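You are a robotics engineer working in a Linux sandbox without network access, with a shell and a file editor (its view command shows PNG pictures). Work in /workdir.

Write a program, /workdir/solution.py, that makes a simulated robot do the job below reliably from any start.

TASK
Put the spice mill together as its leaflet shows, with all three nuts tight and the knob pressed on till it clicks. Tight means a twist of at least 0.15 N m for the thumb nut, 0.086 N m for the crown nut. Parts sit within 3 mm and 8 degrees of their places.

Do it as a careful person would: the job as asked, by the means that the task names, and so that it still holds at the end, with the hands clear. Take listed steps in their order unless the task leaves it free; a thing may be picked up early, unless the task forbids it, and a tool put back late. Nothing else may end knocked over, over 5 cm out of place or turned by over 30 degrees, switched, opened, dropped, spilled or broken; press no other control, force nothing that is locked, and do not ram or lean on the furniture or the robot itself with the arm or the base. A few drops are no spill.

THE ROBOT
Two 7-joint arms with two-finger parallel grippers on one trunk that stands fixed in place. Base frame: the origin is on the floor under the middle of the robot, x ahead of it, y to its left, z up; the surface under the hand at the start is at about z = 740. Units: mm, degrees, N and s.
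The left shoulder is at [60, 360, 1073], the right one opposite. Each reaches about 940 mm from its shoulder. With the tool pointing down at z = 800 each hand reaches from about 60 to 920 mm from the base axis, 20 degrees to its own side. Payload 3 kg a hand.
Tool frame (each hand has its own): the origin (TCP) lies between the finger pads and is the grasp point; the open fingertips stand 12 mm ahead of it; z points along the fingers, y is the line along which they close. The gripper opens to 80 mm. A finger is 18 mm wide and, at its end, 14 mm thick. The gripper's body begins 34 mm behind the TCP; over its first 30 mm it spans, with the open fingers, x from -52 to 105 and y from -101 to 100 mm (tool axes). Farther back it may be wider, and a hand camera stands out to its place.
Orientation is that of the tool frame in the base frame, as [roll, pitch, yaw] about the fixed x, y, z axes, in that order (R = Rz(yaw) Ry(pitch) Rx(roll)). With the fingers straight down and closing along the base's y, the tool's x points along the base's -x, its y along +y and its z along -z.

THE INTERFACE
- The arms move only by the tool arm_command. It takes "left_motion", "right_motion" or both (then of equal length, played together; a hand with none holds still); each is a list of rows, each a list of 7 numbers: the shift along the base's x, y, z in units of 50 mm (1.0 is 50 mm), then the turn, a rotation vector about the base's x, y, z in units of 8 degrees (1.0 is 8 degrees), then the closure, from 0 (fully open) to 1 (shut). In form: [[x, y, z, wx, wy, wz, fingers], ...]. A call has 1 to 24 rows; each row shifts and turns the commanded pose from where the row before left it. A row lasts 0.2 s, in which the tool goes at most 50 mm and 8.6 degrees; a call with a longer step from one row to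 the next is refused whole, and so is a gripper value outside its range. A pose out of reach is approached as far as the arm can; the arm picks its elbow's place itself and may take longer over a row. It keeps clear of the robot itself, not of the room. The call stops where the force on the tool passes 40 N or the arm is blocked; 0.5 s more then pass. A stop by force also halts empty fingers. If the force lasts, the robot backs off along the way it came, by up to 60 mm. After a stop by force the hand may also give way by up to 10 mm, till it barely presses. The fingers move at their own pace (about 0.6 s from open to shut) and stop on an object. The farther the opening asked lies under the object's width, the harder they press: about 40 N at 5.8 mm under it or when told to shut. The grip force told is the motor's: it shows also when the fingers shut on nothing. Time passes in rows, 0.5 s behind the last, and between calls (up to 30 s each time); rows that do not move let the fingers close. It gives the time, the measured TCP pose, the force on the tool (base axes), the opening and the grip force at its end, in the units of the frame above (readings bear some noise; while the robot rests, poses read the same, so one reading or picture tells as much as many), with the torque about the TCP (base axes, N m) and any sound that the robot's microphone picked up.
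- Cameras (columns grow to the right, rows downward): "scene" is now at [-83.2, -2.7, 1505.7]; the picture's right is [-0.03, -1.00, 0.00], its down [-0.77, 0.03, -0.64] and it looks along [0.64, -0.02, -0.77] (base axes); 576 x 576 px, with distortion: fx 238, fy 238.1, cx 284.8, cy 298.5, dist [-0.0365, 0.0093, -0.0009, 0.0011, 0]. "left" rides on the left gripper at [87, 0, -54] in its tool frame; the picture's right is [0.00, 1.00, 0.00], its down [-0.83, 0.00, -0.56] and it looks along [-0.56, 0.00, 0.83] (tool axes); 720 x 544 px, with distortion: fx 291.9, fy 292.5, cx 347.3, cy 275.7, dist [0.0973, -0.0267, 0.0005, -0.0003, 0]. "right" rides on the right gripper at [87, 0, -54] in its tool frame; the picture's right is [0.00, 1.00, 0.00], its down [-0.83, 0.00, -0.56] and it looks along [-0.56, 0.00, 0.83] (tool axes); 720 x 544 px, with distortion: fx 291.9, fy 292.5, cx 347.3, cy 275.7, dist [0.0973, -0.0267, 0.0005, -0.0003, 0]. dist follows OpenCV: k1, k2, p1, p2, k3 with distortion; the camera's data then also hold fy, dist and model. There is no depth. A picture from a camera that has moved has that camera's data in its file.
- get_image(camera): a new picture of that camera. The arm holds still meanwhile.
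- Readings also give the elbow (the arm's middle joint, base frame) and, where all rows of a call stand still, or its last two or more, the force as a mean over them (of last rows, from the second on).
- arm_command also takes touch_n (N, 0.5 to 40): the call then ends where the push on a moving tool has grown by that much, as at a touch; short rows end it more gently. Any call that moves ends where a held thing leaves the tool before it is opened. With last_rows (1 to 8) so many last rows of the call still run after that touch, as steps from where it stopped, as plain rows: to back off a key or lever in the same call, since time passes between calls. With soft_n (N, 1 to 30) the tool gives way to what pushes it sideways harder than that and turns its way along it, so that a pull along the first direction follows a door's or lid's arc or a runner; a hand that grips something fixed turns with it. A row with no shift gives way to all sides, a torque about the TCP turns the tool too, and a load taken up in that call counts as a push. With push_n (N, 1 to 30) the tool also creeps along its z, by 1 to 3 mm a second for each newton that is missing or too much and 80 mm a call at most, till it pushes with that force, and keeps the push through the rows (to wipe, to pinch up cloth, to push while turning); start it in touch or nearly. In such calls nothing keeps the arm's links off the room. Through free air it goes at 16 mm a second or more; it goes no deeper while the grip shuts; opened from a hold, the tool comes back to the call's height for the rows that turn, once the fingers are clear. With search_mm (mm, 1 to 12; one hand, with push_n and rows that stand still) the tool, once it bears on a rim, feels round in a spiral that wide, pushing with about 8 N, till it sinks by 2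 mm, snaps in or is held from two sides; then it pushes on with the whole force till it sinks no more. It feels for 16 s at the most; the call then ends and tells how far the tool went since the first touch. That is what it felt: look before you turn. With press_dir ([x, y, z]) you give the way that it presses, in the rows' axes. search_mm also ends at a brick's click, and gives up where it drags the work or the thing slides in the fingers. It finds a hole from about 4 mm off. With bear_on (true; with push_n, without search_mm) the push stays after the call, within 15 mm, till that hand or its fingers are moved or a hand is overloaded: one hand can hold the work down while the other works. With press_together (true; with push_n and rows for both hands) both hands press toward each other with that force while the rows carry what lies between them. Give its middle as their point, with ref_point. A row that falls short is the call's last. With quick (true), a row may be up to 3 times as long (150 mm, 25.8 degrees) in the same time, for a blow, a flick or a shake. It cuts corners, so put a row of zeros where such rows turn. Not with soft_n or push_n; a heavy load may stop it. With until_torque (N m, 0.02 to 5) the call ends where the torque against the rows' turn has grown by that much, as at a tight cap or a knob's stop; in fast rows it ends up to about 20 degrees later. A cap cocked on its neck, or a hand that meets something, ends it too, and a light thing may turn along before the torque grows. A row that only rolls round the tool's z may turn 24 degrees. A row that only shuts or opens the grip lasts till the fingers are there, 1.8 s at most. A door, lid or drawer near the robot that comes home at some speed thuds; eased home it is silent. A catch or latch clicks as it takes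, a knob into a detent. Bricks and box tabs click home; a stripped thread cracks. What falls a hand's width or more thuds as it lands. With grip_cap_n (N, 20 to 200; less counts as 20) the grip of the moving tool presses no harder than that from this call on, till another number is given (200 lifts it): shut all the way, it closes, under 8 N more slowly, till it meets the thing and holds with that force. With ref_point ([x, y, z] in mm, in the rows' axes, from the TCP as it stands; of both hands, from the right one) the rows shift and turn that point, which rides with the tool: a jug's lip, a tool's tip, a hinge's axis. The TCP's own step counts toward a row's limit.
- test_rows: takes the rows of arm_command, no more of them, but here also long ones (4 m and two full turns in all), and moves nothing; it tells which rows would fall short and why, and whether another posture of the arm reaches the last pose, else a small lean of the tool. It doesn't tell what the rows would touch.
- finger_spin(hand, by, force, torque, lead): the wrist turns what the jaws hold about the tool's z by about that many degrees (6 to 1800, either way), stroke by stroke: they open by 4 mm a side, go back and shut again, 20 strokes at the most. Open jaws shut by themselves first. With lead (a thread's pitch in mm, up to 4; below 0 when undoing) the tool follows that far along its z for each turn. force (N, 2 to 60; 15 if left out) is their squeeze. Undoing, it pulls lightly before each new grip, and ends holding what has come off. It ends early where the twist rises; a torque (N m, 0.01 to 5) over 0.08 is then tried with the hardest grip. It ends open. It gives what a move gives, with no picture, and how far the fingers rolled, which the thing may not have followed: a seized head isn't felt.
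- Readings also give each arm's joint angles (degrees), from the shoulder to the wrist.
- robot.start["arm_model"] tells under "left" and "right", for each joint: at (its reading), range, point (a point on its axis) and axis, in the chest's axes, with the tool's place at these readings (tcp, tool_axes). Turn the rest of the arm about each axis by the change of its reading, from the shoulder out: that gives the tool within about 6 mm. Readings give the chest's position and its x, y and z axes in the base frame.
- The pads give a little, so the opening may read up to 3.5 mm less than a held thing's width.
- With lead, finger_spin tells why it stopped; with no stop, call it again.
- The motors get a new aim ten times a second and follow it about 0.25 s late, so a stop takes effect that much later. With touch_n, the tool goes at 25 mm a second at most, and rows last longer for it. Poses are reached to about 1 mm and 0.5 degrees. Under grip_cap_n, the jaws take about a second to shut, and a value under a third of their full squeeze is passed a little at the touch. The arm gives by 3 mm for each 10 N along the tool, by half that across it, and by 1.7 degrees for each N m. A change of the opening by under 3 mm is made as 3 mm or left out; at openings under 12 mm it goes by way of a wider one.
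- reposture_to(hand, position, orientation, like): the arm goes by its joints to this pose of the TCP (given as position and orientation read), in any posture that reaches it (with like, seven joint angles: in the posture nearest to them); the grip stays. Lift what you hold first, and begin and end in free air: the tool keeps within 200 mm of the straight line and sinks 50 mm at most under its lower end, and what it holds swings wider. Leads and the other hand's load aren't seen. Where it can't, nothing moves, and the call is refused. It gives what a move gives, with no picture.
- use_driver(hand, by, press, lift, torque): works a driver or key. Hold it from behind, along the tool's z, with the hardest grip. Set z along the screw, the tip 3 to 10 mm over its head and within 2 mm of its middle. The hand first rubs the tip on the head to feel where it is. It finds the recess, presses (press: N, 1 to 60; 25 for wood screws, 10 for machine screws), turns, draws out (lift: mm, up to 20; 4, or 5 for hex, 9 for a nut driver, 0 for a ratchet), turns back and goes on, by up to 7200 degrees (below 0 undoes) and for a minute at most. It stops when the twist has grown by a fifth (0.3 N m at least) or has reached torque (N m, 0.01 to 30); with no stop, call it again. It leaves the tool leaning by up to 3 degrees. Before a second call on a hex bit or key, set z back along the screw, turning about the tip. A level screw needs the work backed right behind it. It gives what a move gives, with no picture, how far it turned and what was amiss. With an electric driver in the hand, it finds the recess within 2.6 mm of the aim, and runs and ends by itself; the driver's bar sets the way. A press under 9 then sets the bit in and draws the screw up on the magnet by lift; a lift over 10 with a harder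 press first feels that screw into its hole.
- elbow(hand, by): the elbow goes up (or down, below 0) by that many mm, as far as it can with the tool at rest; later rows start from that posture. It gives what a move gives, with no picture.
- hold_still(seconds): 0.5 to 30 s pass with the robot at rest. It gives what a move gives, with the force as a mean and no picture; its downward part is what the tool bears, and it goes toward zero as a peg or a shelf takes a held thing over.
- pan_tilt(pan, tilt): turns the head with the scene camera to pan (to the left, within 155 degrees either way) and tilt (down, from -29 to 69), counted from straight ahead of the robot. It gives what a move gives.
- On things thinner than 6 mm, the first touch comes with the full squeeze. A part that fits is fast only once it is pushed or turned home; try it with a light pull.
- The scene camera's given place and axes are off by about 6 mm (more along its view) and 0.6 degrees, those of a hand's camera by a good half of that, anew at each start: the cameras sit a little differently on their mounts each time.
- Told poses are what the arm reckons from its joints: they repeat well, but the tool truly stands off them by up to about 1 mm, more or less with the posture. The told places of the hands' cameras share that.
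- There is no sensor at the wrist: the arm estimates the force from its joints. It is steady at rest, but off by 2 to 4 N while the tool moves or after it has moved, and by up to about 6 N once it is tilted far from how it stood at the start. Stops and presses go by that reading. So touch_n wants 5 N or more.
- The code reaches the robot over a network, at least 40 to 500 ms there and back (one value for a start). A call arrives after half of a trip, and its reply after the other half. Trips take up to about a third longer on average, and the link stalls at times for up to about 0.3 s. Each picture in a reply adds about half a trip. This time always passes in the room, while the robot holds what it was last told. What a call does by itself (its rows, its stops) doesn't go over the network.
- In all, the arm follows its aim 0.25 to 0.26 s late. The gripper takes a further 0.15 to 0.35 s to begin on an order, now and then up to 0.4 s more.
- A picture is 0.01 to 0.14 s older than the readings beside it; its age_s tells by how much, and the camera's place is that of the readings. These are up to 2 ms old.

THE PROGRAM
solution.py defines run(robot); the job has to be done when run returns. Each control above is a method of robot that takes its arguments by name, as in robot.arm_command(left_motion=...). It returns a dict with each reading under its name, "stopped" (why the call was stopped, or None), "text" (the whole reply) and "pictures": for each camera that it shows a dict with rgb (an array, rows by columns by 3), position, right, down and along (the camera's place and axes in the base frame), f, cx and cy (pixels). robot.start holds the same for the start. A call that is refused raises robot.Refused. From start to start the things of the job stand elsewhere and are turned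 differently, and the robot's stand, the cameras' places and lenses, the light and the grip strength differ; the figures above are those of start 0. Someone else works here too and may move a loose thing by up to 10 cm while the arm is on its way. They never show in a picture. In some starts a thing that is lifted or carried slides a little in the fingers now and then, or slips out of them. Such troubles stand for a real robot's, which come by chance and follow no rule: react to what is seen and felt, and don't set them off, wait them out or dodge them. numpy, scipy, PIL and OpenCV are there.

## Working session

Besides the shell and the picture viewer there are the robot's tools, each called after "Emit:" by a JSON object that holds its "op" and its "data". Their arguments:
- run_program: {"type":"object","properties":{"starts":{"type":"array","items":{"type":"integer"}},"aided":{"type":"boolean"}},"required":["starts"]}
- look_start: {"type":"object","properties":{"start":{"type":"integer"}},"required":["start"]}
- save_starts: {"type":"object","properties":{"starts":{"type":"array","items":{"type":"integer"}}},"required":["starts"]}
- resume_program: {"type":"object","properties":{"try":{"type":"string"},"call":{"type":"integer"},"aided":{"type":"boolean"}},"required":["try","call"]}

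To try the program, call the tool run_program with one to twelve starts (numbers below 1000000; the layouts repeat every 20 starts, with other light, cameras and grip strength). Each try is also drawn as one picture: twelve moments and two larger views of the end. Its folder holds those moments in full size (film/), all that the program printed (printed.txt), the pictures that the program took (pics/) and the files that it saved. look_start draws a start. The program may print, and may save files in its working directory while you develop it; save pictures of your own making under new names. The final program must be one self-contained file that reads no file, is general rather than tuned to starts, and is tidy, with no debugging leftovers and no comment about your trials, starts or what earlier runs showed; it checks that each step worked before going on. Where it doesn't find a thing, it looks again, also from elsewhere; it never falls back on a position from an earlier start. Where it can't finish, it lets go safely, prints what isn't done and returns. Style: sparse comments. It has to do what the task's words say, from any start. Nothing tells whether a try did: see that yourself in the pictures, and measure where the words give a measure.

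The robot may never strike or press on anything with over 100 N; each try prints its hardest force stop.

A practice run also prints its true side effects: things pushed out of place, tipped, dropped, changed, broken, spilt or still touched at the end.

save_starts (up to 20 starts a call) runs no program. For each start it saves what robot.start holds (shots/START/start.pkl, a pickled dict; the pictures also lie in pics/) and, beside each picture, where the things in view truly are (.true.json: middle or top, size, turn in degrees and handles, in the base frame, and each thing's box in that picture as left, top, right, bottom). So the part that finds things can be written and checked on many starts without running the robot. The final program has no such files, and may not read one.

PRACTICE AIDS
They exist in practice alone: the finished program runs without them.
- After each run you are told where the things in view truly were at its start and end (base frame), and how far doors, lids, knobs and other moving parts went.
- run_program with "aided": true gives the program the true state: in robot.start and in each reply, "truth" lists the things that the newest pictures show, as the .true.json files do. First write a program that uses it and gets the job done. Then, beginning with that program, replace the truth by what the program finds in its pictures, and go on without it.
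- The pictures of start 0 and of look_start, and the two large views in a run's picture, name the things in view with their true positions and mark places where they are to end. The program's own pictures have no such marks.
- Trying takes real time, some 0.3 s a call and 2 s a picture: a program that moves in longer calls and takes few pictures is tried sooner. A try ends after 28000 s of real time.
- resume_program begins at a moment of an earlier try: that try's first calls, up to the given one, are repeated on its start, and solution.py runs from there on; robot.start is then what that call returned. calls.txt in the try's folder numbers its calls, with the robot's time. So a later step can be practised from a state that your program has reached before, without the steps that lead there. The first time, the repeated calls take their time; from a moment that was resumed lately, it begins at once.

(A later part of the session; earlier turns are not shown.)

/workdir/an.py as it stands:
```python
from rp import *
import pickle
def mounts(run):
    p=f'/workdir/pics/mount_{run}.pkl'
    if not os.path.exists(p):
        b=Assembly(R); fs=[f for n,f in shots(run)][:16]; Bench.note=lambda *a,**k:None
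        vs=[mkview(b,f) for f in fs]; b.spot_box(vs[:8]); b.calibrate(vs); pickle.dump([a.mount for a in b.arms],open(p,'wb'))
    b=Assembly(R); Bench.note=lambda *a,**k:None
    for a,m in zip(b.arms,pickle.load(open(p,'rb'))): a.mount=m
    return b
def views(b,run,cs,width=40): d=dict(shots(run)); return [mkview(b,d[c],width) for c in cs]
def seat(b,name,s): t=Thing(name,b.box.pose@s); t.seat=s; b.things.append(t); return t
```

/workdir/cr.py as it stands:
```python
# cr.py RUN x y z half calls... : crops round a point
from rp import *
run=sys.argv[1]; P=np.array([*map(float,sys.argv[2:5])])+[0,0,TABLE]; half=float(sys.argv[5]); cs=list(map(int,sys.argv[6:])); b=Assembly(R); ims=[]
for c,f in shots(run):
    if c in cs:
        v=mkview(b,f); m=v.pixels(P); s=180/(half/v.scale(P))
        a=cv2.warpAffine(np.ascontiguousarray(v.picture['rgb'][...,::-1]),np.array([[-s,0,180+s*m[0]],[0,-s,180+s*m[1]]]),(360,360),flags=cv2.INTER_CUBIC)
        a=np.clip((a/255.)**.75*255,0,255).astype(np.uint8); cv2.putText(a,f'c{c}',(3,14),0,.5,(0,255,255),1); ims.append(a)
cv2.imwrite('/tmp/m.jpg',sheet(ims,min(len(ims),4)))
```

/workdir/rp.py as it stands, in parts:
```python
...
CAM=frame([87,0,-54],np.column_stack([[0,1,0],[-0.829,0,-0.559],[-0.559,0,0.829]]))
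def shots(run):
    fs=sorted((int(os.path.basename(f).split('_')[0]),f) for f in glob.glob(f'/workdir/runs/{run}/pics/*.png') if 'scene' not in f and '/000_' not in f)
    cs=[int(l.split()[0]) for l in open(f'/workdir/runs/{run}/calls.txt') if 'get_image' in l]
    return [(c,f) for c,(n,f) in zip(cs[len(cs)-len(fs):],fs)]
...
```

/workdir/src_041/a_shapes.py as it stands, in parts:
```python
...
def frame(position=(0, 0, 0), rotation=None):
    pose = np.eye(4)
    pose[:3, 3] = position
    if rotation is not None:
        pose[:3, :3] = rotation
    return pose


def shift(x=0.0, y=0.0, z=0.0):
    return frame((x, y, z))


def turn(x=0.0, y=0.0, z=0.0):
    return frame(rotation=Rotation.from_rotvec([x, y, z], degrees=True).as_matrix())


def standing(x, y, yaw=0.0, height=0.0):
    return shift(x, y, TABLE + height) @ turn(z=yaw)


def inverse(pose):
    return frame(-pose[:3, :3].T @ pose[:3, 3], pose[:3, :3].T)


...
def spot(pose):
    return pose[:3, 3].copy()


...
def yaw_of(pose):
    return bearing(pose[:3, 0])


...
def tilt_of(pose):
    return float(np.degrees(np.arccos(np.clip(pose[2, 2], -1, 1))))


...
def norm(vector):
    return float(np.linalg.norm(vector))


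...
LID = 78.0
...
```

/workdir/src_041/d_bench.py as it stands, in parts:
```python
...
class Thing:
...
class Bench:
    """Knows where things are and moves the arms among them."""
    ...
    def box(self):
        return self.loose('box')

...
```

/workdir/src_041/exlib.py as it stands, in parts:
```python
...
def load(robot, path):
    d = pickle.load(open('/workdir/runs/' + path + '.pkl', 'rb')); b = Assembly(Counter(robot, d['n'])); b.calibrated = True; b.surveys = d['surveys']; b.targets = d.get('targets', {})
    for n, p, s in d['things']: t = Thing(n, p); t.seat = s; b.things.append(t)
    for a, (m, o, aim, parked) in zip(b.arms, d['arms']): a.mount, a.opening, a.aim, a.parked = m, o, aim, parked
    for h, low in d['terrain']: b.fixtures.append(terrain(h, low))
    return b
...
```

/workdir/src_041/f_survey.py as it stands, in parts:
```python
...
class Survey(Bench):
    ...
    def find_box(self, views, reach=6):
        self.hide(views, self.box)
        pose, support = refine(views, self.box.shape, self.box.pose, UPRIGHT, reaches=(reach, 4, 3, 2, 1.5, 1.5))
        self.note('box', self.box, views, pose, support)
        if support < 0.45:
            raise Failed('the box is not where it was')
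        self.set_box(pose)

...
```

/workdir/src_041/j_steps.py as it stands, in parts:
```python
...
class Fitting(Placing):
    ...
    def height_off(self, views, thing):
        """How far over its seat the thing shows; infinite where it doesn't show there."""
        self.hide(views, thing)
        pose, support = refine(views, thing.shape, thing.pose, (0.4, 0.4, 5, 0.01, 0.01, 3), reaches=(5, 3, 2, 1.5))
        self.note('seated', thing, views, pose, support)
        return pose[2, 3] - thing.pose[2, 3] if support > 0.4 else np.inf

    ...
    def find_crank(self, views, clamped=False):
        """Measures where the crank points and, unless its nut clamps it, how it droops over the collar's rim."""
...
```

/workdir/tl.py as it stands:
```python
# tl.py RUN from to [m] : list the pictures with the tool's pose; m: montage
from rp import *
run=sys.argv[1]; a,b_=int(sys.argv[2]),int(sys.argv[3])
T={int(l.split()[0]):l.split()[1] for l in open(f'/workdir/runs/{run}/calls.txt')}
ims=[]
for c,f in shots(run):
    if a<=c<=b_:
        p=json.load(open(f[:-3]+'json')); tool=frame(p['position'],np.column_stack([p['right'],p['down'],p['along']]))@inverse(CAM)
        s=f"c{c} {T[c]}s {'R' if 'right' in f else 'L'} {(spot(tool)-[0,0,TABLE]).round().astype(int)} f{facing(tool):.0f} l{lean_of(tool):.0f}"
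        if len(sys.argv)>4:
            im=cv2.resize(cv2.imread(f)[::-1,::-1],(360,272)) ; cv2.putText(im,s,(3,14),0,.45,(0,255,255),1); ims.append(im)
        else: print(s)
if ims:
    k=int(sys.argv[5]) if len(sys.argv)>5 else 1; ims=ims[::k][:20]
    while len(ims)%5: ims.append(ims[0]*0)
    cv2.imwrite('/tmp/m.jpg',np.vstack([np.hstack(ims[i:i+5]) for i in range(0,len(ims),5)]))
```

Emit:
{"op": "run_program", "data": {"starts": [64,65,66,67,68,69,70,71,72,73], "aided": false}}

```text
start 64: the program ran to its end; ended at 1510 s after 950 calls; force stops 1, the hardest at 40 N; side effects: none; picture: runs/041_start64/film.png
truly, at the start (base frame, mm): spice mill box middle [605.0, -40.0, 788.0], turned -3.0 degrees; mill drawer middle [538.0, -225.0, 760.0], turned -114.0 degrees; mill spindle middle [753.0, 69.0, 798.0], turned -92.0 degrees; cone burr middle [535.0, 139.0, 750.0], turned 101.0 degrees; ring burr middle [457.0, 53.0, 748.0], turned -31.0 degrees; brass spacer middle [440.0, 233.0, 750.0], turned -26.0 degrees; mill hopper middle [685.0, 205.0, 761.0], turned -135.0 degrees; nylon washer middle [415.0, -312.0, 742.0], turned 54.0 degrees; copper collar middle [416.0, -176.0, 744.0], turned 126.0 degrees; mill crank middle [676.0, -221.0, 750.0], turned -15.0 degrees; thumb nut middle [654.0, -295.0, 747.0], turned 168.0 degrees; thumb nut middle [655.0, -410.0, 747.0], turned 120.0 degrees; crown nut middle [782.0, -221.0, 749.0], turned -57.0 degrees; crank knob middle [752.0, -311.0, 753.0], turned -74.0 degrees; orange dot key middle [620.0, -515.0, 749.0], turned -90.0 degrees; sharp key middle [645.0, -562.0, 754.0], turned -90.0 degrees
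truly, at the end (base frame, mm): spice mill box middle [621.0, -14.0, 788.0], turned -87.0 degrees; mill drawer middle [587.0, -15.0, 770.0], turned -87.0 degrees; cone burr middle [621.0, -14.0, 817.0], turned 107.0 degrees; ring burr middle [622.0, -14.0, 818.0], turned -87.0 degrees; mill hopper middle [621.0, -14.0, 839.0], turned -87.0 degrees; copper collar middle [621.0, -15.0, 869.0], turned 103.0 degrees; mill crank middle [623.0, -51.0, 883.0], turned -88.0 degrees; thumb nut middle [676.0, 46.0, 829.0], turned 95.0 degrees; thumb nut middle [566.0, -75.0, 829.0], turned 114.0 degrees; crown nut middle [621.0, -15.0, 891.0], turned -89.0 degrees; crank knob middle [624.0, -85.0, 898.0], turned 169.0 degrees; orange dot key middle [620.0, -515.0, 749.0], turned -90.0 degrees; yellow dot key middle [620.0, -604.0, 749.0], turned -90.0 degrees; sharp key middle [645.0, -562.0, 754.0], turned -90.0 degrees; pink dot key middle [619.0, -668.0, 749.0], turned -90.0 degrees; sharp key middle [645.0, -708.0, 754.0], turned -90.0 degrees
Trouble with the drawer: the box did not come along.
The spice mill is put together.

start 65: the program ran to its end; ended at 1959 s after 1049 calls; force stops 0; side effects: none; picture: runs/041_start65/film.png
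truly, at the start (base frame, mm): spice mill box middle [722.0, -3.0, 788.0], turned 100.0 degrees; mill drawer middle [516.0, -117.0, 760.0], turned -83.0 degrees; mill spindle middle [695.0, 173.0, 798.0], turned -76.0 degrees; cone burr middle [551.0, 62.0, 750.0], turned 91.0 degrees; ring burr middle [437.0, 117.0, 748.0], turned -4.0 degrees; brass spacer middle [596.0, 17.0, 750.0], turned 132.0 degrees; mill hopper middle [731.0, 265.0, 761.0], turned -134.0 degrees; nylon washer middle [505.0, -2.0, 742.0], turned 174.0 degrees; copper collar middle [584.0, 131.0, 744.0], turned 105.0 degrees; mill crank middle [635.0, -266.0, 750.0], turned -153.0 degrees; thumb nut middle [823.0, -214.0, 747.0], turned 93.0 degrees; thumb nut middle [718.0, -312.0, 747.0], turned 100.0 degrees; crown nut middle [688.0, -190.0, 749.0], turned -103.0 degrees; crank knob middle [755.0, -140.0, 753.0], turned 27.0 degrees; spindle block middle [695.0, 173.0, 751.0], turned -76.0 degrees; orange dot key middle [670.0, -465.0, 749.0], turned -90.0 degrees
truly, at the end (base frame, mm): spice mill box middle [682.0, -4.0, 788.0], turned -79.0 degrees; mill drawer middle [648.0, -10.0, 770.0], turned -79.0 degrees; ring burr middle [681.0, -4.0, 818.0], turned 101.0 degrees; mill hopper middle [681.0, -5.0, 839.0], turned -80.0 degrees; copper collar middle [681.0, -5.0, 869.0], turned 126.0 degrees; mill crank middle [688.0, -41.0, 883.0], turned -78.0 degrees; thumb nut middle [728.0, 64.0, 829.0], turned 59.0 degrees; thumb nut middle [635.0, -72.0, 829.0], turned 110.0 degrees; crown nut middle [681.0, -6.0, 891.0], turned -147.0 degrees; crank knob middle [695.0, -75.0, 897.0], turned -125.0 degrees; yellow dot key middle [670.0, -554.0, 749.0], turned -90.0 degrees; pink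 dot key middle [669.0, -618.0, 749.0], turned -90.0 degrees; sharp key middle [695.0, -512.0, 754.0], turned -90.0 degrees; orange dot key middle [670.0, -465.0, 749.0], turned -90.0 degrees; sharp key middle [695.0, -658.0, 754.0], turned -90.0 degrees; teal dot key middle [670.0, -707.0, 749.0], turned -90.0 degrees
Trouble with the ring burr: the ring does not sit at its place.
Trouble with the ring burr: there is no way to take the ring.
The spice mill is put together.

start 66: the program ran to its end; ended at 1998 s after 1206 calls; force stops 1, the hardest at 40 N; side effects: none; picture: runs/041_start66/film.png
truly, at the start (base frame, mm): spice mill box middle [660.0, -10.0, 788.0], turned -90.0 degrees; mill drawer middle [603.0, -161.0, 760.0], turned 80.0 degrees; mill spindle middle [562.0, 128.0, 798.0], turned -79.0 degrees; cone burr middle [522.0, -43.0, 750.0], turned -34.0 degrees; ring burr middle [464.0, 255.0, 748.0], turned 35.0 degrees; brass spacer middle [445.0, 17.0, 750.0], turned 50.0 degrees; mill hopper middle [651.0, 299.0, 761.0], turned -156.0 degrees; nylon washer middle [464.0, 188.0, 742.0], turned 117.0 degrees; copper collar middle [423.0, -41.0, 744.0], turned 162.0 degrees; mill crank middle [745.0, -198.0, 750.0], turned -177.0 degrees; thumb nut middle [442.0, -253.0, 747.0], turned -130.0 degrees; thumb nut middle [479.0, -127.0, 747.0], turned -107.0 degrees; crown nut middle [516.0, -396.0, 749.0], turned -170.0 degrees; crank knob middle [757.0, -142.0, 753.0], turned -133.0 degrees; spindle block middle [562.0, 128.0, 751.0], turned -79.0 degrees; orange dot key middle [620.0, -465.0, 749.0], turned -90.0 degrees
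truly, at the end (base frame, mm): spice mill box middle [680.0, 0.0, 788.0], turned -90.0 degrees; mill drawer middle [646.0, 0.0, 770.0], turned -90.0 degrees; ring burr middle [680.0, 1.0, 818.0], turned 91.0 degrees; mill hopper middle [681.0, 0.0, 839.0], turned -90.0 degrees; copper collar middle [680.0, -1.0, 869.0], turned 114.0 degrees; mill crank middle [680.0, -37.0, 883.0], turned -90.0 degrees; thumb nut middle [622.0, -58.0, 829.0], turned -141.0 degrees; thumb nut middle [738.0, 58.0, 829.0], turned -177.0 degrees; crown nut middle [680.0, -2.0, 891.0], turned 154.0 degrees; crank knob middle [680.0, -72.0, 897.0], turned -164.0 degrees; yellow dot key middle [620.0, -554.0, 749.0], turned -90.0 degrees; pink dot key middle [619.0, -618.0, 749.0], turned -90.0 degrees; sharp key middle [645.0, -512.0, 754.0], turned -90.0 degrees; orange dot key middle [620.0, -465.0, 749.0], turned -90.0 degrees; sharp key middle [645.0, -658.0, 754.0], turned -90.0 degrees; teal dot key middle [620.0, -707.0, 749.0], turned -90.0 degrees
Trouble with the drawer: the box did not come along.
Trouble with the drawer: the box cannot be taken hold of.
Trouble with the drawer: the box cannot be taken hold of.
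Trouble with the drawer: the box cannot be taken hold of.
The spice mill is put together.

start 67: the program ran to its end; ended at 1332 s after 856 calls; force stops 0; side effects: none; picture: runs/041_start67/film.png
truly, at the start (base frame, mm): spice mill box middle [688.0, -5.0, 788.0], turned -177.0 degrees; mill drawer middle [472.0, -122.0, 760.0], turned 31.0 degrees; mill spindle middle [746.0, 183.0, 798.0], turned -109.0 degrees; cone burr middle [452.0, 8.0, 750.0], turned 62.0 degrees; ring burr middle [535.0, 319.0, 748.0], turned -100.0 degrees; brass spacer middle [424.0, 105.0, 750.0], turned 73.0 degrees; mill hopper middle [685.0, 305.0, 761.0], turned -135.0 degrees; nylon washer middle [545.0, 211.0, 742.0], turned 50.0 degrees; copper collar middle [362.0, 150.0, 744.0], turned 158.0 degrees; mill crank middle [647.0, -169.0, 750.0], turned -80.0 degrees; thumb nut middle [487.0, 76.0, 747.0], turned -81.0 degrees; thumb nut middle [624.0, -358.0, 747.0], turned 67.0 degrees; crown nut middle [720.0, -182.0, 749.0], turned -179.0 degrees; crank knob middle [575.0, -230.0, 753.0], turned 154.0 degrees; orange dot key middle [620.0, -415.0, 749.0], turned -90.0 degrees; sharp key middle [645.0, -462.0, 754.0], turned -90.0 degrees
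truly, at the end (base frame, mm): spice mill box middle [678.0, -6.0, 788.0], turned -79.0 degrees; mill drawer middle [644.0, -11.0, 770.0], turned -79.0 degrees; ring burr middle [679.0, -5.0, 818.0], turned -79.0 degrees; mill hopper middle [679.0, -5.0, 839.0], turned -79.0 degrees; copper collar middle [678.0, -6.0, 869.0], turned 178.0 degrees; mill crank middle [685.0, -41.0, 883.0], turned -79.0 degrees; thumb nut middle [724.0, 62.0, 829.0], turned -166.0 degrees; thumb nut middle [632.0, -73.0, 829.0], turned 83.0 degrees; crown nut middle [678.0, -6.0, 891.0], turned 129.0 degrees; crank knob middle [691.0, -75.0, 898.0], turned 147.0 degrees; yellow dot key middle [620.0, -504.0, 749.0], turned -90.0 degrees; pink dot key middle [619.0, -568.0, 749.0], turned -90.0 degrees; sharp key middle [645.0, -608.0, 754.0], turned -90.0 degrees; teal dot key middle [620.0, -657.0, 749.0], turned -90.0 degrees; sharp key middle [645.0, -462.0, 754.0], turned -90.0 degrees; orange dot key middle [620.0, -415.0, 749.0], turned -90.0 degrees
Trouble with the first thumb nut: the thumb nut is not where it was.
The spice mill is put together.

start 68: the program ran to its end; ended at 1718 s after 1027 calls; force stops 1, the hardest at 49 N; side effects: none; picture: runs/041_start68/film.png
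truly, at the start (base frame, mm): spice mill box middle [697.0, 17.0, 788.0], turned -92.0 degrees; mill drawer middle [418.0, -91.0, 760.0], turned -93.0 degrees; mill spindle middle [692.0, 217.0, 798.0], turned -63.0 degrees; cone burr middle [425.0, 174.0, 750.0], turned -168.0 degrees; ring burr middle [523.0, -24.0, 748.0], turned -90.0 degrees; brass spacer middle [593.0, -127.0, 750.0], turned -128.0 degrees; mill hopper middle [683.0, 313.0, 761.0], turned -137.0 degrees; nylon washer middle [537.0, 344.0, 742.0], turned 104.0 degrees; copper collar middle [546.0, -248.0, 744.0], turned -118.0 degrees; mill crank middle [714.0, -121.0, 750.0], turned 35.0 degrees; thumb nut middle [863.0, -250.0, 747.0], turned -71.0 degrees; thumb nut middle [651.0, -234.0, 747.0], turned -178.0 degrees; crown nut middle [629.0, -189.0, 749.0], turned -70.0 degrees; crank knob middle [498.0, 84.0, 753.0], turned 73.0 degrees; spindle block middle [692.0, 217.0, 751.0], turned -63.0 degrees; orange dot key middle [620.0, -415.0, 749.0], turned -90.0 degrees
truly, at the end (base frame, mm): spice mill box middle [647.0, 56.0, 788.0], turned -92.0 degrees; mill drawer middle [612.0, 58.0, 770.0], turned -92.0 degrees; cone burr middle [647.0, 56.0, 817.0], turned -113.0 degrees; ring burr middle [648.0, 56.0, 818.0], turned -92.0 degrees; brass spacer middle [647.0, 56.0, 837.0], turned -130.0 degrees; mill hopper middle [647.0, 57.0, 839.0], turned -92.0 degrees; copper collar middle [647.0, 57.0, 869.0], turned -122.0 degrees; mill crank middle [646.0, 20.0, 883.0], turned -91.0 degrees; thumb nut middle [587.0, 0.0, 829.0], turned -84.0 degrees; thumb nut middle [707.0, 113.0, 829.0], turned 84.0 degrees; crown nut middle [647.0, 56.0, 891.0], turned -153.0 degrees; crank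 knob middle [645.0, -14.0, 898.0], turned -100.0 degrees; yellow dot key middle [620.0, -504.0, 749.0], turned -90.0 degrees; pink dot key middle [619.0, -568.0, 749.0], turned -90.0 degrees; sharp key middle [645.0, -608.0, 754.0], turned -90.0 degrees; teal dot key middle [620.0, -656.0, 749.0], turned -90.0 degrees
Trouble with the drawer: the knob is not where it was.
Trouble with the knob: the knob is not where it was.
The spice mill is put together.

start 69: the program ran to its end; ended at 1645 s after 947 calls; force stops 1, the hardest at 40 N; side effects: none; picture: runs/041_start69/film.png
truly, at the start (base frame, mm): spice mill box middle [710.0, 40.0, 788.0], turned -90.0 degrees; mill drawer middle [807.0, -291.0, 760.0], turned -73.0 degrees; mill spindle middle [747.0, 215.0, 798.0], turned -102.0 degrees; cone burr middle [531.0, 192.0, 750.0], turned -89.0 degrees; ring burr middle [556.0, 76.0, 748.0], turned -173.0 degrees; brass spacer middle [560.0, 272.0, 750.0], turned 136.0 degrees; mill hopper middle [740.0, 306.0, 761.0], turned -133.0 degrees; nylon washer middle [576.0, -53.0, 742.0], turned -126.0 degrees; copper collar middle [633.0, -126.0, 744.0], turned 32.0 degrees; mill crank middle [646.0, -333.0, 750.0], turned -72.0 degrees; thumb nut middle [525.0, -153.0, 747.0], turned 99.0 degrees; thumb nut middle [757.0, -88.0, 747.0], turned -20.0 degrees; crown nut middle [463.0, -13.0, 749.0], turned -79.0 degrees; crank knob middle [516.0, -228.0, 753.0], turned -115.0 degrees; spindle block middle [747.0, 215.0, 751.0], turned -102.0 degrees; orange dot key middle [670.0, -415.0, 749.0], turned -90.0 degrees
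truly, at the end (base frame, mm): spice mill box middle [651.0, 60.0, 788.0], turned -98.0 degrees; mill drawer middle [617.0, 65.0, 770.0], turned -97.0 degrees; brass spacer middle [651.0, 60.0, 837.0], turned 135.0 degrees; mill hopper middle [651.0, 60.0, 839.0], turned -98.0 degrees; copper collar middle [650.0, 59.0, 870.0], turned 10.0 degrees; mill crank middle [646.0, 23.0, 880.0], turned -98.0 degrees; thumb nut middle [586.0, 10.0, 829.0], turned 49.0 degrees; thumb nut middle [716.0, 110.0, 829.0], turned -94.0 degrees; crown nut middle [650.0, 59.0, 892.0], turned -60.0 degrees; crank knob middle [641.0, -12.0, 892.0], turned -142.0 degrees; yellow dot key middle [670.0, -504.0, 749.0], turned -90.0 degrees; pink dot key middle [669.0, -568.0, 749.0], turned -90.0 degrees; teal dot key middle [670.0, -656.0, 749.0], turned -90.0 degrees; sharp key middle [695.0, -608.0, 754.0], turned -90.0 degrees; sharp key middle [695.0, -462.0, 754.0], turned -90.0 degrees; orange dot key middle [670.0, -415.0, 749.0], turned -90.0 degrees
Trouble with the drawer: the right hand was stopped on its way (stopped in row 1 (right hand): the held thing left the tool; the commanded pose is now the measured one).
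The spice mill is put together.

start 70: the program ran to its end; ended at 2355 s after 1363 calls; force stops 0; side effects: none; picture: runs/041_start70/film.png
truly, at the start (base frame, mm): spice mill box middle [597.0, 36.0, 788.0], turned 179.0 degrees; mill drawer middle [567.0, -219.0, 760.0], turned -149.0 degrees; mill spindle middle [741.0, 195.0, 798.0], turned -77.0 degrees; cone burr middle [446.0, 150.0, 750.0], turned 64.0 degrees; ring burr middle [436.0, 310.0, 748.0], turned 82.0 degrees; brass spacer middle [545.0, 372.0, 750.0], turned -157.0 degrees; mill hopper middle [685.0, 305.0, 761.0], turned -135.0 degrees; nylon washer middle [727.0, -43.0, 742.0], turned -80.0 degrees; copper collar middle [504.0, 247.0, 744.0], turned 142.0 degrees; mill crank middle [392.0, 52.0, 750.0], turned 103.0 degrees; thumb nut middle [374.0, -191.0, 747.0], turned -161.0 degrees; thumb nut middle [387.0, -91.0, 747.0], turned -153.0 degrees; crown nut middle [347.0, -242.0, 749.0], turned 154.0 degrees; crank knob middle [634.0, -361.0, 753.0], turned 145.0 degrees; spindle block middle [741.0, 195.0, 751.0], turned -77.0 degrees; orange dot key middle [620.0, -415.0, 749.0], turned -90.0 degrees
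truly, at the end (base frame, mm): spice mill box middle [628.0, 84.0, 788.0], turned -84.0 degrees; mill drawer middle [594.0, 81.0, 770.0], turned -84.0 degrees; cone burr middle [629.0, 84.0, 817.0], turned 38.0 degrees; ring burr middle [628.0, 84.0, 818.0], turned 96.0 degrees; brass spacer middle [628.0, 84.0, 837.0], turned 177.0 degrees; mill hopper middle [628.0, 84.0, 839.0], turned -84.0 degrees; copper collar middle [629.0, 84.0, 869.0], turned 172.0 degrees; mill crank middle [632.0, 47.0, 883.0], turned -85.0 degrees; thumb nut middle [577.0, 20.0, 829.0], turned 165.0 degrees; thumb nut middle [680.0, 148.0, 829.0], turned 142.0 degrees; crown nut middle [628.0, 83.0, 891.0], turned -128.0 degrees; crank knob middle [466.0, -34.0, 753.0], turned -153.0 degrees; yellow dot key middle [620.0, -504.0, 749.0], turned -90.0 degrees; pink dot key middle [619.0, -568.0, 749.0], turned -90.0 degrees; sharp key middle [645.0, -608.0, 754.0], turned -90.0 degrees; teal dot key middle [620.0, -656.0, 749.0], turned -90.0 degrees
Trouble with the cone burr: the cone is not where it was.
Trouble with the knob: the knob is not where it was.
Trouble with the knob: the knob met something on its way down.
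Trouble with the knob: the knob met something on its way down.
Trouble with the knob: the knob met something on its way down.
Trouble with the knob: the knob met something on its way down.
Trouble with the knob: the knob met something on its way down.
Trouble with the knob: the knob met something on its way down.
Trouble with the knob: the knob met something on its way down.
Not done: the knob, pointing the crank.

start 71: the program ran to its end; ended at 1697 s after 989 calls; force stops 0; side effects: none; picture: runs/041_start71/film.png
truly, at the start (base frame, mm): spice mill box middle [702.0, 35.0, 788.0], turned -177.0 degrees; mill drawer middle [501.0, -37.0, 760.0], turned -178.0 degrees; mill spindle middle [729.0, 197.0, 798.0], turned -56.0 degrees; cone burr middle [502.0, 263.0, 750.0], turned -153.0 degrees; ring burr middle [370.0, 91.0, 748.0], turned -3.0 degrees; brass spacer middle [460.0, -170.0, 750.0], turned 5.0 degrees; mill hopper middle [685.0, 315.0, 761.0], turned -136.0 degrees; nylon washer middle [564.0, -41.0, 742.0], turned 93.0 degrees; copper collar middle [460.0, 162.0, 744.0], turned 77.0 degrees; mill crank middle [681.0, -243.0, 750.0], turned 70.0 degrees; thumb nut middle [536.0, 115.0, 747.0], turned -158.0 degrees; thumb nut middle [457.0, -253.0, 747.0], turned 66.0 degrees; crown nut middle [658.0, -143.0, 749.0], turned 159.0 degrees; crank knob middle [762.0, -97.0, 753.0], turned -20.0 degrees; spindle block middle [729.0, 197.0, 751.0], turned -56.0 degrees; spice mill leaflet middle [915.0, -47.0, 873.0], turned -91.0 degrees
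truly, at the end (base frame, mm): spice mill box middle [632.0, 65.0, 788.0], turned -80.0 degrees; mill drawer middle [598.0, 59.0, 770.0], turned -80.0 degrees; cone burr middle [632.0, 65.0, 817.0], turned -94.0 degrees; ring burr middle [632.0, 64.0, 818.0], turned 100.0 degrees; brass spacer middle [631.0, 64.0, 837.0], turned 37.0 degrees; mill hopper middle [632.0, 65.0, 839.0], turned -80.0 degrees; copper collar middle [632.0, 64.0, 870.0], turned 100.0 degrees; mill crank middle [638.0, 28.0, 881.0], turned -80.0 degrees; thumb nut middle [678.0, 133.0, 829.0], turned 12.0 degrees; thumb nut middle [585.0, -2.0, 829.0], turned 51.0 degrees; crown nut middle [632.0, 64.0, 892.0], turned 146.0 degrees; crank knob middle [644.0, -7.0, 893.0], turned -141.0 degrees; yellow dot key middle [620.0, -504.0, 749.0], turned -90.0 degrees; pink dot key middle [619.0, -568.0, 749.0], turned -90.0 degrees; sharp key middle [645.0, -608.0, 754.0], turned -90.0 degrees; teal dot key middle [620.0, -656.0, 749.0], turned -90.0 degrees
Trouble with the ring burr: the left hand was stopped on its way (stopped in row 4 (left hand): the held thing left the tool; the commanded pose is now the measured one).
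The spice mill is put together.

start 72: the program ran to its end; ended at 1576 s after 921 calls; force stops 0; side effects: none; picture: runs/041_start72/film.png
truly, at the start (base frame, mm): spice mill box middle [638.0, -107.0, 788.0], turned 89.0 degrees; mill drawer middle [473.0, 43.0, 760.0], turned 90.0 degrees; mill spindle middle [624.0, 114.0, 798.0], turned -87.0 degrees; cone burr middle [451.0, -200.0, 750.0], turned -64.0 degrees; ring burr middle [461.0, 160.0, 748.0], turned -129.0 degrees; brass spacer middle [592.0, 8.0, 750.0], turned 58.0 degrees; mill hopper middle [685.0, 205.0, 761.0], turned -135.0 degrees; nylon washer middle [536.0, 167.0, 742.0], turned -137.0 degrees; copper collar middle [559.0, -416.0, 744.0], turned -32.0 degrees; mill crank middle [683.0, -315.0, 750.0], turned -105.0 degrees; thumb nut middle [384.0, -39.0, 747.0], turned 108.0 degrees; thumb nut middle [586.0, -262.0, 747.0], turned -26.0 degrees; crown nut middle [623.0, -340.0, 749.0], turned -49.0 degrees; crank knob middle [780.0, -390.0, 753.0], turned -126.0 degrees; spindle block middle [624.0, 114.0, 751.0], turned -87.0 degrees; orange dot key middle [620.0, -515.0, 749.0], turned -90.0 degrees
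truly, at the end (base frame, mm): spice mill box middle [604.0, -114.0, 788.0], turned -84.0 degrees; mill drawer middle [570.0, -119.0, 770.0], turned -84.0 degrees; ring burr middle [604.0, -114.0, 818.0], turned -83.0 degrees; mill hopper middle [605.0, -114.0, 839.0], turned 96.0 degrees; copper collar middle [604.0, -115.0, 869.0], turned -50.0 degrees; mill crank middle [609.0, -151.0, 883.0], turned -84.0 degrees; thumb nut middle [656.0, -50.0, 829.0], turned 41.0 degrees; thumb nut middle [553.0, -178.0, 829.0], turned -77.0 degrees; crown nut middle [605.0, -115.0, 891.0], turned -76.0 degrees; crank knob middle [612.0, -185.0, 898.0], turned 172.0 degrees; orange dot key middle [620.0, -515.0, 749.0], turned -90.0 degrees; yellow dot key middle [620.0, -604.0, 749.0], turned -90.0 degrees; sharp key middle [645.0, -562.0, 754.0], turned -90.0 degrees; pink dot key middle [619.0, -668.0, 749.0], turned -90.0 degrees; sharp key middle [645.0, -708.0, 754.0], turned -90.0 degrees; teal dot key middle [620.0, -756.0, 749.0], turned -90.0 degrees
Trouble with the spacer: the spacer is not where it was.
The spice mill is put together.

start 73: the program ran to its end; ended at 1093 s after 535 calls; force stops 0; side effects: none; picture: runs/041_start73/film.png
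truly, at the start (base frame, mm): spice mill box middle [748.0, 107.0, 788.0], turned -96.0 degrees; mill drawer middle [555.0, -40.0, 760.0], turned -68.0 degrees; mill spindle middle [749.0, 253.0, 798.0], turned -107.0 degrees; cone burr middle [583.0, 194.0, 750.0], turned 56.0 degrees; ring burr middle [449.0, 298.0, 748.0], turned 136.0 degrees; brass spacer middle [826.0, -96.0, 750.0], turned -109.0 degrees; mill hopper middle [741.0, 416.0, 761.0], turned -141.0 degrees; nylon washer middle [551.0, 259.0, 742.0], turned -38.0 degrees; copper collar middle [774.0, -75.0, 744.0], turned -27.0 degrees; mill crank middle [511.0, 75.0, 750.0], turned -49.0 degrees; thumb nut middle [830.0, -217.0, 747.0], turned 98.0 degrees; thumb nut middle [656.0, 238.0, 747.0], turned 2.0 degrees; crown nut middle [652.0, -273.0, 749.0], turned 179.0 degrees; crank knob middle [509.0, -289.0, 753.0], turned 99.0 degrees; spindle block middle [749.0, 253.0, 751.0], turned -107.0 degrees; orange dot key middle [670.0, -365.0, 749.0], turned -90.0 degrees
truly, at the end (base frame, mm): spice mill box middle [678.0, -13.0, 788.0], turned -89.0 degrees; mill drawer middle [644.0, -14.0, 770.0], turned -89.0 degrees; mill spindle middle [678.0, -13.0, 840.0], turned -104.0 degrees; cone burr middle [678.0, -13.0, 817.0], turned 73.0 degrees; ring burr middle [680.0, -13.0, 825.0], turned 92.0 degrees; brass spacer middle [382.0, 61.0, 750.0], turned -49.0 degrees; mill hopper middle [741.0, 416.0, 761.0], turned -141.0 degrees; nylon washer middle [551.0, 259.0, 742.0], turned -38.0 degrees; copper collar middle [501.0, 180.0, 744.0], turned -82.0 degrees; mill crank middle [511.0, 75.0, 750.0], turned -49.0 degrees; thumb nut middle [830.0, -217.0, 747.0], turned 98.0 degrees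; thumb nut middle [656.0, 238.0, 747.0], turned 2.0 degrees; crown nut middle [652.0, -273.0, 749.0], turned 179.0 degrees; crank knob middle [509.0, -289.0, 753.0], turned 99.0 degrees; teal dot key middle [670.0, -607.0, 749.0], turned -90.0 degrees; pink dot key middle [669.0, -518.0, 749.0], turned -90.0 degrees
Trouble with the ring burr: the ring does not sit at its place.
Trouble with the ring burr: there is no way to take the ring.
Trouble with the ring burr: there is no way to take the ring.
Trouble with the ring burr: there is no way to take the ring.
Trouble with the ring burr: there is no way to take the ring.
Trouble with the ring burr: there is no way to take the ring.
Trouble with the ring burr: there is no way to take the ring.
Trouble with the ring burr: there is no way to take the ring.
Not done: the ring burr, the spacer, the hopper, the first thumb nut, tightening the first thumb nut, the second thumb nut, tightening the second thumb nut, the washer, the collar, the crank, the crown nut, tightening the crown nut, the knob, pointing the crank.
```

```bash
cd /workdir; export OMP_NUM_THREADS=1; for s in 69 71; do n=$(wc -l < runs/041_start$s/calls.txt); python3 tl.py 041_start$s $((n-330)) $n | cut -c1-50 | tr '\n' ';' | sed 's/  */ /g'; echo; echo; done
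```

```text
c624 1099.3s L [717 110 194] f-72 l1;c626 1102.6s L [716 110 195] f-142 l1;c628 1105.7s L [651 59 194] f-97 l1;c630 1109.0s L [652 60 195] f-27 l1;c633 1119.9s R [576 -54 182] f5 l15;c636 1125.1s R [575 -54 60] f75 l15;c646 1136.2s R [575 -52 15] f75 l15;c650 1142.6s R [500 -81 61] f45 l15;c657 1153.6s R [500 -81 181] f-10 l1;c659 1157.2s R [500 -81 59] f60 l1;c669 1168.1s R [500 -80 13] f60 l1;c672 1172.7s R [608 116 196] f37 l1;c682 1184.2s R [650 61 154] f37 l1;c689 1196.8s R [651 60 191] f37 l1;c691 1200.0s R [649 61 196] f-254 l1;c693 1203.3s R [650 62 195] f36 l1;c695 1207.8s R [ 633 -127 181] f-25 l1;c697 1211.5s R [ 633 -125 59] f45 l1;c702 1217.5s R [ 633 -125 15] f45 l1;c705 1222.4s R [608 117 198] f37 l1;c715 1234.1s R [650 62 156] f37 l1;c722 1246.6s R [652 60 190] f37 l1;c724 1249.9s R [649 62 195] f-254 l1;c726 1253.2s R [650 62 195] f36 l1;c728 1257.3s R [ 640 -316 180] f37 l1;c730 1260.9s R [ 640 -316 59] f-252 l1;c740 1273.2s R [ 640 -316 14] f-252 l1;c743 1278.2s R [586 27 197] f-256 l1;c752 1288.5s R [656 45 154] f-256 l1;c761 1303.4s R [651 62 194] f-254 l1;c763 1306.7s R [652 61 195] f36 l1;c765 1310.5s R [652 61 195] f-255 l1;c767 1313.8s R [652 60 195] f36 l1;c769 1317.7s R [464 -12 180] f-10 l1;c771 1321.5s R [463 -12 60] f60 l1;c776 1328.1s R [462 -12 15] f60 l1;c779 1333.0s R [661 -9 197] f8 l1;c791 1346.2s R [651 60 190] f8 l1;c795 1356.4s L [651 60 196] f43 l1;c797 1359.7s L [652 60 195] f-27 l1;c876 1532.9s L [651 59 195] f-97 l1;c878 1536.2s L [652 60 195] f-27 l1;c880 1540.4s L [ 519 -218 183] f-31 l24;c882 1544.1s L [ 518 -218 66] f-101 l24;c892 1556.5s L [ 519 -217 21] f-101 l24;c897 1566.5s L [452 -4 77] f-161 l66;c906 1587.3s R [461 0 179] f-6 l1;c909 1592.3s R [461 0 73] f64 l1;c919 1604.7s R [459 -1 29] f64 l1;c923 1610.4s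 R [642 -10 212] f83 l1;c933 1621.3s R [642 -7 175] f82 l1;c944 1638.6s R [642 14 194] f81 l1;c946 1640.3s R [642 14 194] f81 l1;

c659 1143.8s R [630 65 195] f-253 l1;c662 1147.8s R [632 65 195] f37 l1;c666 1158.0s L [459 163 180] f10 l1;c668 1161.5s L [459 162 58] f-61 l1;c678 1172.4s L [460 162 13] f-60 l1;c681 1176.6s L [591 7 196] f-35 l1;c691 1187.4s L [631 63 154] f-35 l1;c698 1198.9s L [633 63 190] f-35 l1;c700 1201.8s L [630 64 195] f-97 l1;c702 1204.9s L [630 65 195] f-27 l1;c704 1208.3s L [630 64 195] f-98 l1;c706 1211.5s L [631 64 195] f-27 l1;c710 1221.1s R [ 675 -260 180] f-0 l1;c712 1224.7s R [ 675 -260 58] f70 l1;c719 1232.8s R [ 675 -260 13] f70 l1;c722 1238.1s R [426 -51 59] f40 l1;c730 1253.7s L [426 -52 180] f-30 l1;c732 1257.2s L [426 -51 58] f40 l1;c742 1268.4s L [427 -51 13] f39 l1;c746 1276.4s L [562 86 197] f-123 l1;c756 1286.6s L [622 47 165] f-123 l1;c759 1293.8s L [623 50 154] f-123 l1;c768 1310.6s L [631 64 195] f-98 l1;c770 1313.7s L [631 64 195] f-27 l1;c772 1317.3s L [631 64 196] f-97 l1;c774 1320.5s L [631 65 195] f-27 l1;c777 1329.4s R [ 657 -143 180] f-25 l1;c779 1333.1s R [ 657 -142 60] f45 l1;c789 1344.0s R [ 657 -143 14] f45 l1;c793 1349.6s R [644 -4 197] f11 l1;c805 1361.8s R [631 62 191] f10 l1;c809 1371.4s L [632 65 196] f43 l1;c811 1374.5s L [631 64 196] f-27 l1;c890 1542.4s L [631 64 196] f-97 l1;c892 1545.5s L [632 64 195] f-27 l1;c896 1557.8s R [751 -91 182] f43 l24;c899 1562.5s R [752 -94 66] f-28 l25;c909 1574.1s R [753 -93 21] f-27 l24;c917 1596.9s R [454 4 76] f-207 l66;c925 1609.5s R [460 1 181] f-243 l1;c927 1613.0s R [461 0 74] f47 l1;c937 1624.7s R [461 0 29] f48 l1;c941 1630.4s R [642 -5 213] f-259 l1;c948 1637.6s R [642 -5 176] f-259 l1;c963 1662.3s R [639 16 195] f-262 l1;c965 1663.8s R [639 16 196] f-262 l1;c985 1687.8s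 R [637 15 195] f-193 l1;c988 1692.1s R [638 16 195] f-263 l1;
```

```bash
cd /workdir; export OMP_NUM_THREADS=1; python3 cr.py 041_start69 648 45 135 50 763 797 876 878; cp /tmp/m.jpg /tmp/m1.jpg; python3 cr.py 041_start71 634 50 135 50 770 811 890 892; cp /tmp/m.jpg /tmp/m2.jpg; python3 -c "
import cv2,numpy as np
cv2.imwrite('/tmp/m.jpg',np.vstack([cv2.imread(f'/tmp/m{i}.jpg') for i in (1,2)]))"
cat > dp.py <<'E'
# dp.py: droop of the crank before and after the crown nut is tightened
from an import *
def tool_of(f):
    p=json.load(open(f[:-3]+'json')); return frame(p['position'],np.column_stack([p['right'],p['down'],p['along']]))@inverse(CAM)
ends={54:(618,-103,-88),55:(631,-79,-82),56:(631,-73,-80),57:(657,-45,-81),58:(674,29,-89),59:(663,42,-81),60:(628,-68,-83),61:(658,31,-90),62:(600,-65,-89),63:(643,67,-85),
64:(621,-14,-87),65:(682,-4,-79),66:(680,0,-90),67:(678,-6,-79),68:(647,56,-92),69:(651,60,-98),70:(628,84,-84),71:(632,65,-80),72:(604,-114,-84)}
for s in map(int,sys.argv[1:]):
    e=ends[s]; run=f'04{int(s>63)}_start{s}'; b=mounts(run); S=shots(run); box=standing(*e); out=[]
    Tm={int(l.split()[0]):float(l.split()[1]) for l in open(f'/workdir/runs/{run}/calls.txt')}
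    def note(s,tag,t,v,p,sup,*a):
        r=inverse(b.box.pose)@p
        if tag=='crank': out.append('%.2f z%.1f y%.1f d%.1f'%(sup,r[2,3],yaw_of(r),tilt_of(p)))
        if tag=='seated': out.append('nut %.2f %.1f'%(sup,r[2,3]))
    Bench.note=note
    k=[i for i in range(1,len(S)) if Tm[S[i][0]]-Tm[S[i-1][0]]>90 and norm((spot(tool_of(S[i][1]))-spot(box))[:2])<8 and norm((spot(tool_of(S[i-1][1]))-spot(box))[:2])<8][-1]
    for i,z in ((k-2,147),(k,141.3)):
        b.things=[Thing('box',box)]
        seat(b,'spindle',shift(z=48)); seat(b,'hopper',shift(z=LID)@turn(z=-45)); seat(b,'collar',shift(z=125)); seat(b,'crank',shift(z=133)); n=seat(b,'crown nut',shift(z=z))
        vs=views(b,run,[S[i][0],S[i+1][0]],35); b.find_box(vs,10)
        try: b.find_crank(vs); b.height_off(vs,n)
        except Failed: pass
    print(s,*out,'calls %d %.0fs'%(S[k][0]-S[k-1][0],Tm[S[k][0]]-Tm[S[k-1][0]]),sep=' | ',flush=True)
E
(python3 dp.py 54 55 56 57 58 59 60 61 62 63 > /tmp/f1.txt 2>&1 &); python3 dp.py 64 65 66 67 68 69 70 71 72; sleep 5; cat /tmp/f1.txt
```

```text
64 | 0.79 z134.9 y2.8 d8.9 | nut 0.64 147.6 | 0.91 z133.4 y-0.5 d0.4 | nut 0.59 142.1 | calls 117 215s
65 | 0.85 z134.9 y4.7 d8.6 | nut 0.45 147.7 | 0.66 z132.6 y-0.8 d0.7 | nut 0.49 142.3 | calls 115 223s
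66 | 0.78 z136.7 y4.3 d10.0 | nut 0.46 148.7 | 0.84 z133.6 y-1.0 d0.8 | nut 0.65 143.3 | calls 115 202s
67 | 0.64 z135.8 y-0.2 d9.7 | nut 0.61 147.5 | 0.66 z133.6 y-0.9 d0.5 | nut 0.67 141.6 | calls 110 192s
68 | 0.59 z134.2 y-7.1 d9.0 | nut 0.50 146.5 | 0.73 z133.1 y-1.9 d0.2 | nut 0.53 140.9 | calls 158 243s
69 | 0.92 z134.9 y6.2 d9.1 | nut 0.71 146.8 | 0.86 z133.7 y-0.6 d5.6 | nut 0.63 142.5 | calls 79 173s
70 | 0.72 z135.3 y6.6 d9.4 | nut 0.54 147.3 | 0.92 z133.1 y-0.8 d0.8 | nut 0.61 141.6 | calls 123 223s
71 | 0.78 z135.0 y-6.9 d9.4 | nut 0.58 147.7 | 0.88 z133.4 y-2.2 d4.8 | nut 0.63 142.7 | calls 79 168s
72 | 0.85 z134.6 y4.7 d9.8 | nut 0.70 148.5 | 0.79 z133.5 y-0.1 d0.4 | nut 0.70 142.2 | calls 118 220s
54 | 0.72 z135.3 y-1.7 d9.8 | nut 0.53 147.5 | 0.80 z133.4 y-0.0 d1.4 | nut 0.58 142.1 | calls 105 212s
55 | 0.91 z134.7 y7.7 d9.1 | nut 0.45 147.8 | 0.68 z132.2 y-1.1 d0.4 | nut 0.40 142.5 | calls 112 206s
56 | 0.88 z136.3 y1.4 d9.8 | nut 0.69 147.8 | 0.73 z133.2 y-0.9 d0.9 | nut 0.64 142.2 | calls 117 209s
57 | 0.89 z135.9 y3.1 d9.5 | nut 0.52 148.3 | 0.78 z133.6 y-0.4 d1.8 | nut 0.55 142.1 | calls 118 205s
58 | 0.84 z134.6 y-0.5 d9.1 | nut 0.58 147.0 | 0.86 z133.3 y-0.5 d1.3 | nut 0.54 141.5 | calls 104 208s
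59 | 0.87 z134.7 y7.4 d8.5 | nut 0.66 147.5 | 0.72 z132.5 y-1.1 d0.1 | nut 0.58 141.7 | calls 115 209s
60 | 0.81 z135.4 y4.7 d9.3 | nut 0.66 147.4 | 0.72 z133.9 y-0.6 d1.5 | nut 0.57 141.8 | calls 114 222s
61 | 0.78 z135.2 y4.2 d8.9 | nut 0.67 147.7 | 0.78 z132.9 y-0.7 d0.1 | nut 0.65 142.9 | calls 109 200s
62 | 0.76 z136.5 y-3.4 d10.0 | nut 0.68 147.9 | 0.89 z132.6 y-0.9 d0.5 | nut 0.54 142.0 | calls 135 236s
63 | 0.86 z135.7 y0.0 d9.1 | nut 0.62 147.2 | 0.93 z132.8 y-0.8 d0.5 | nut 0.58 142.0 | calls 115 229s
```

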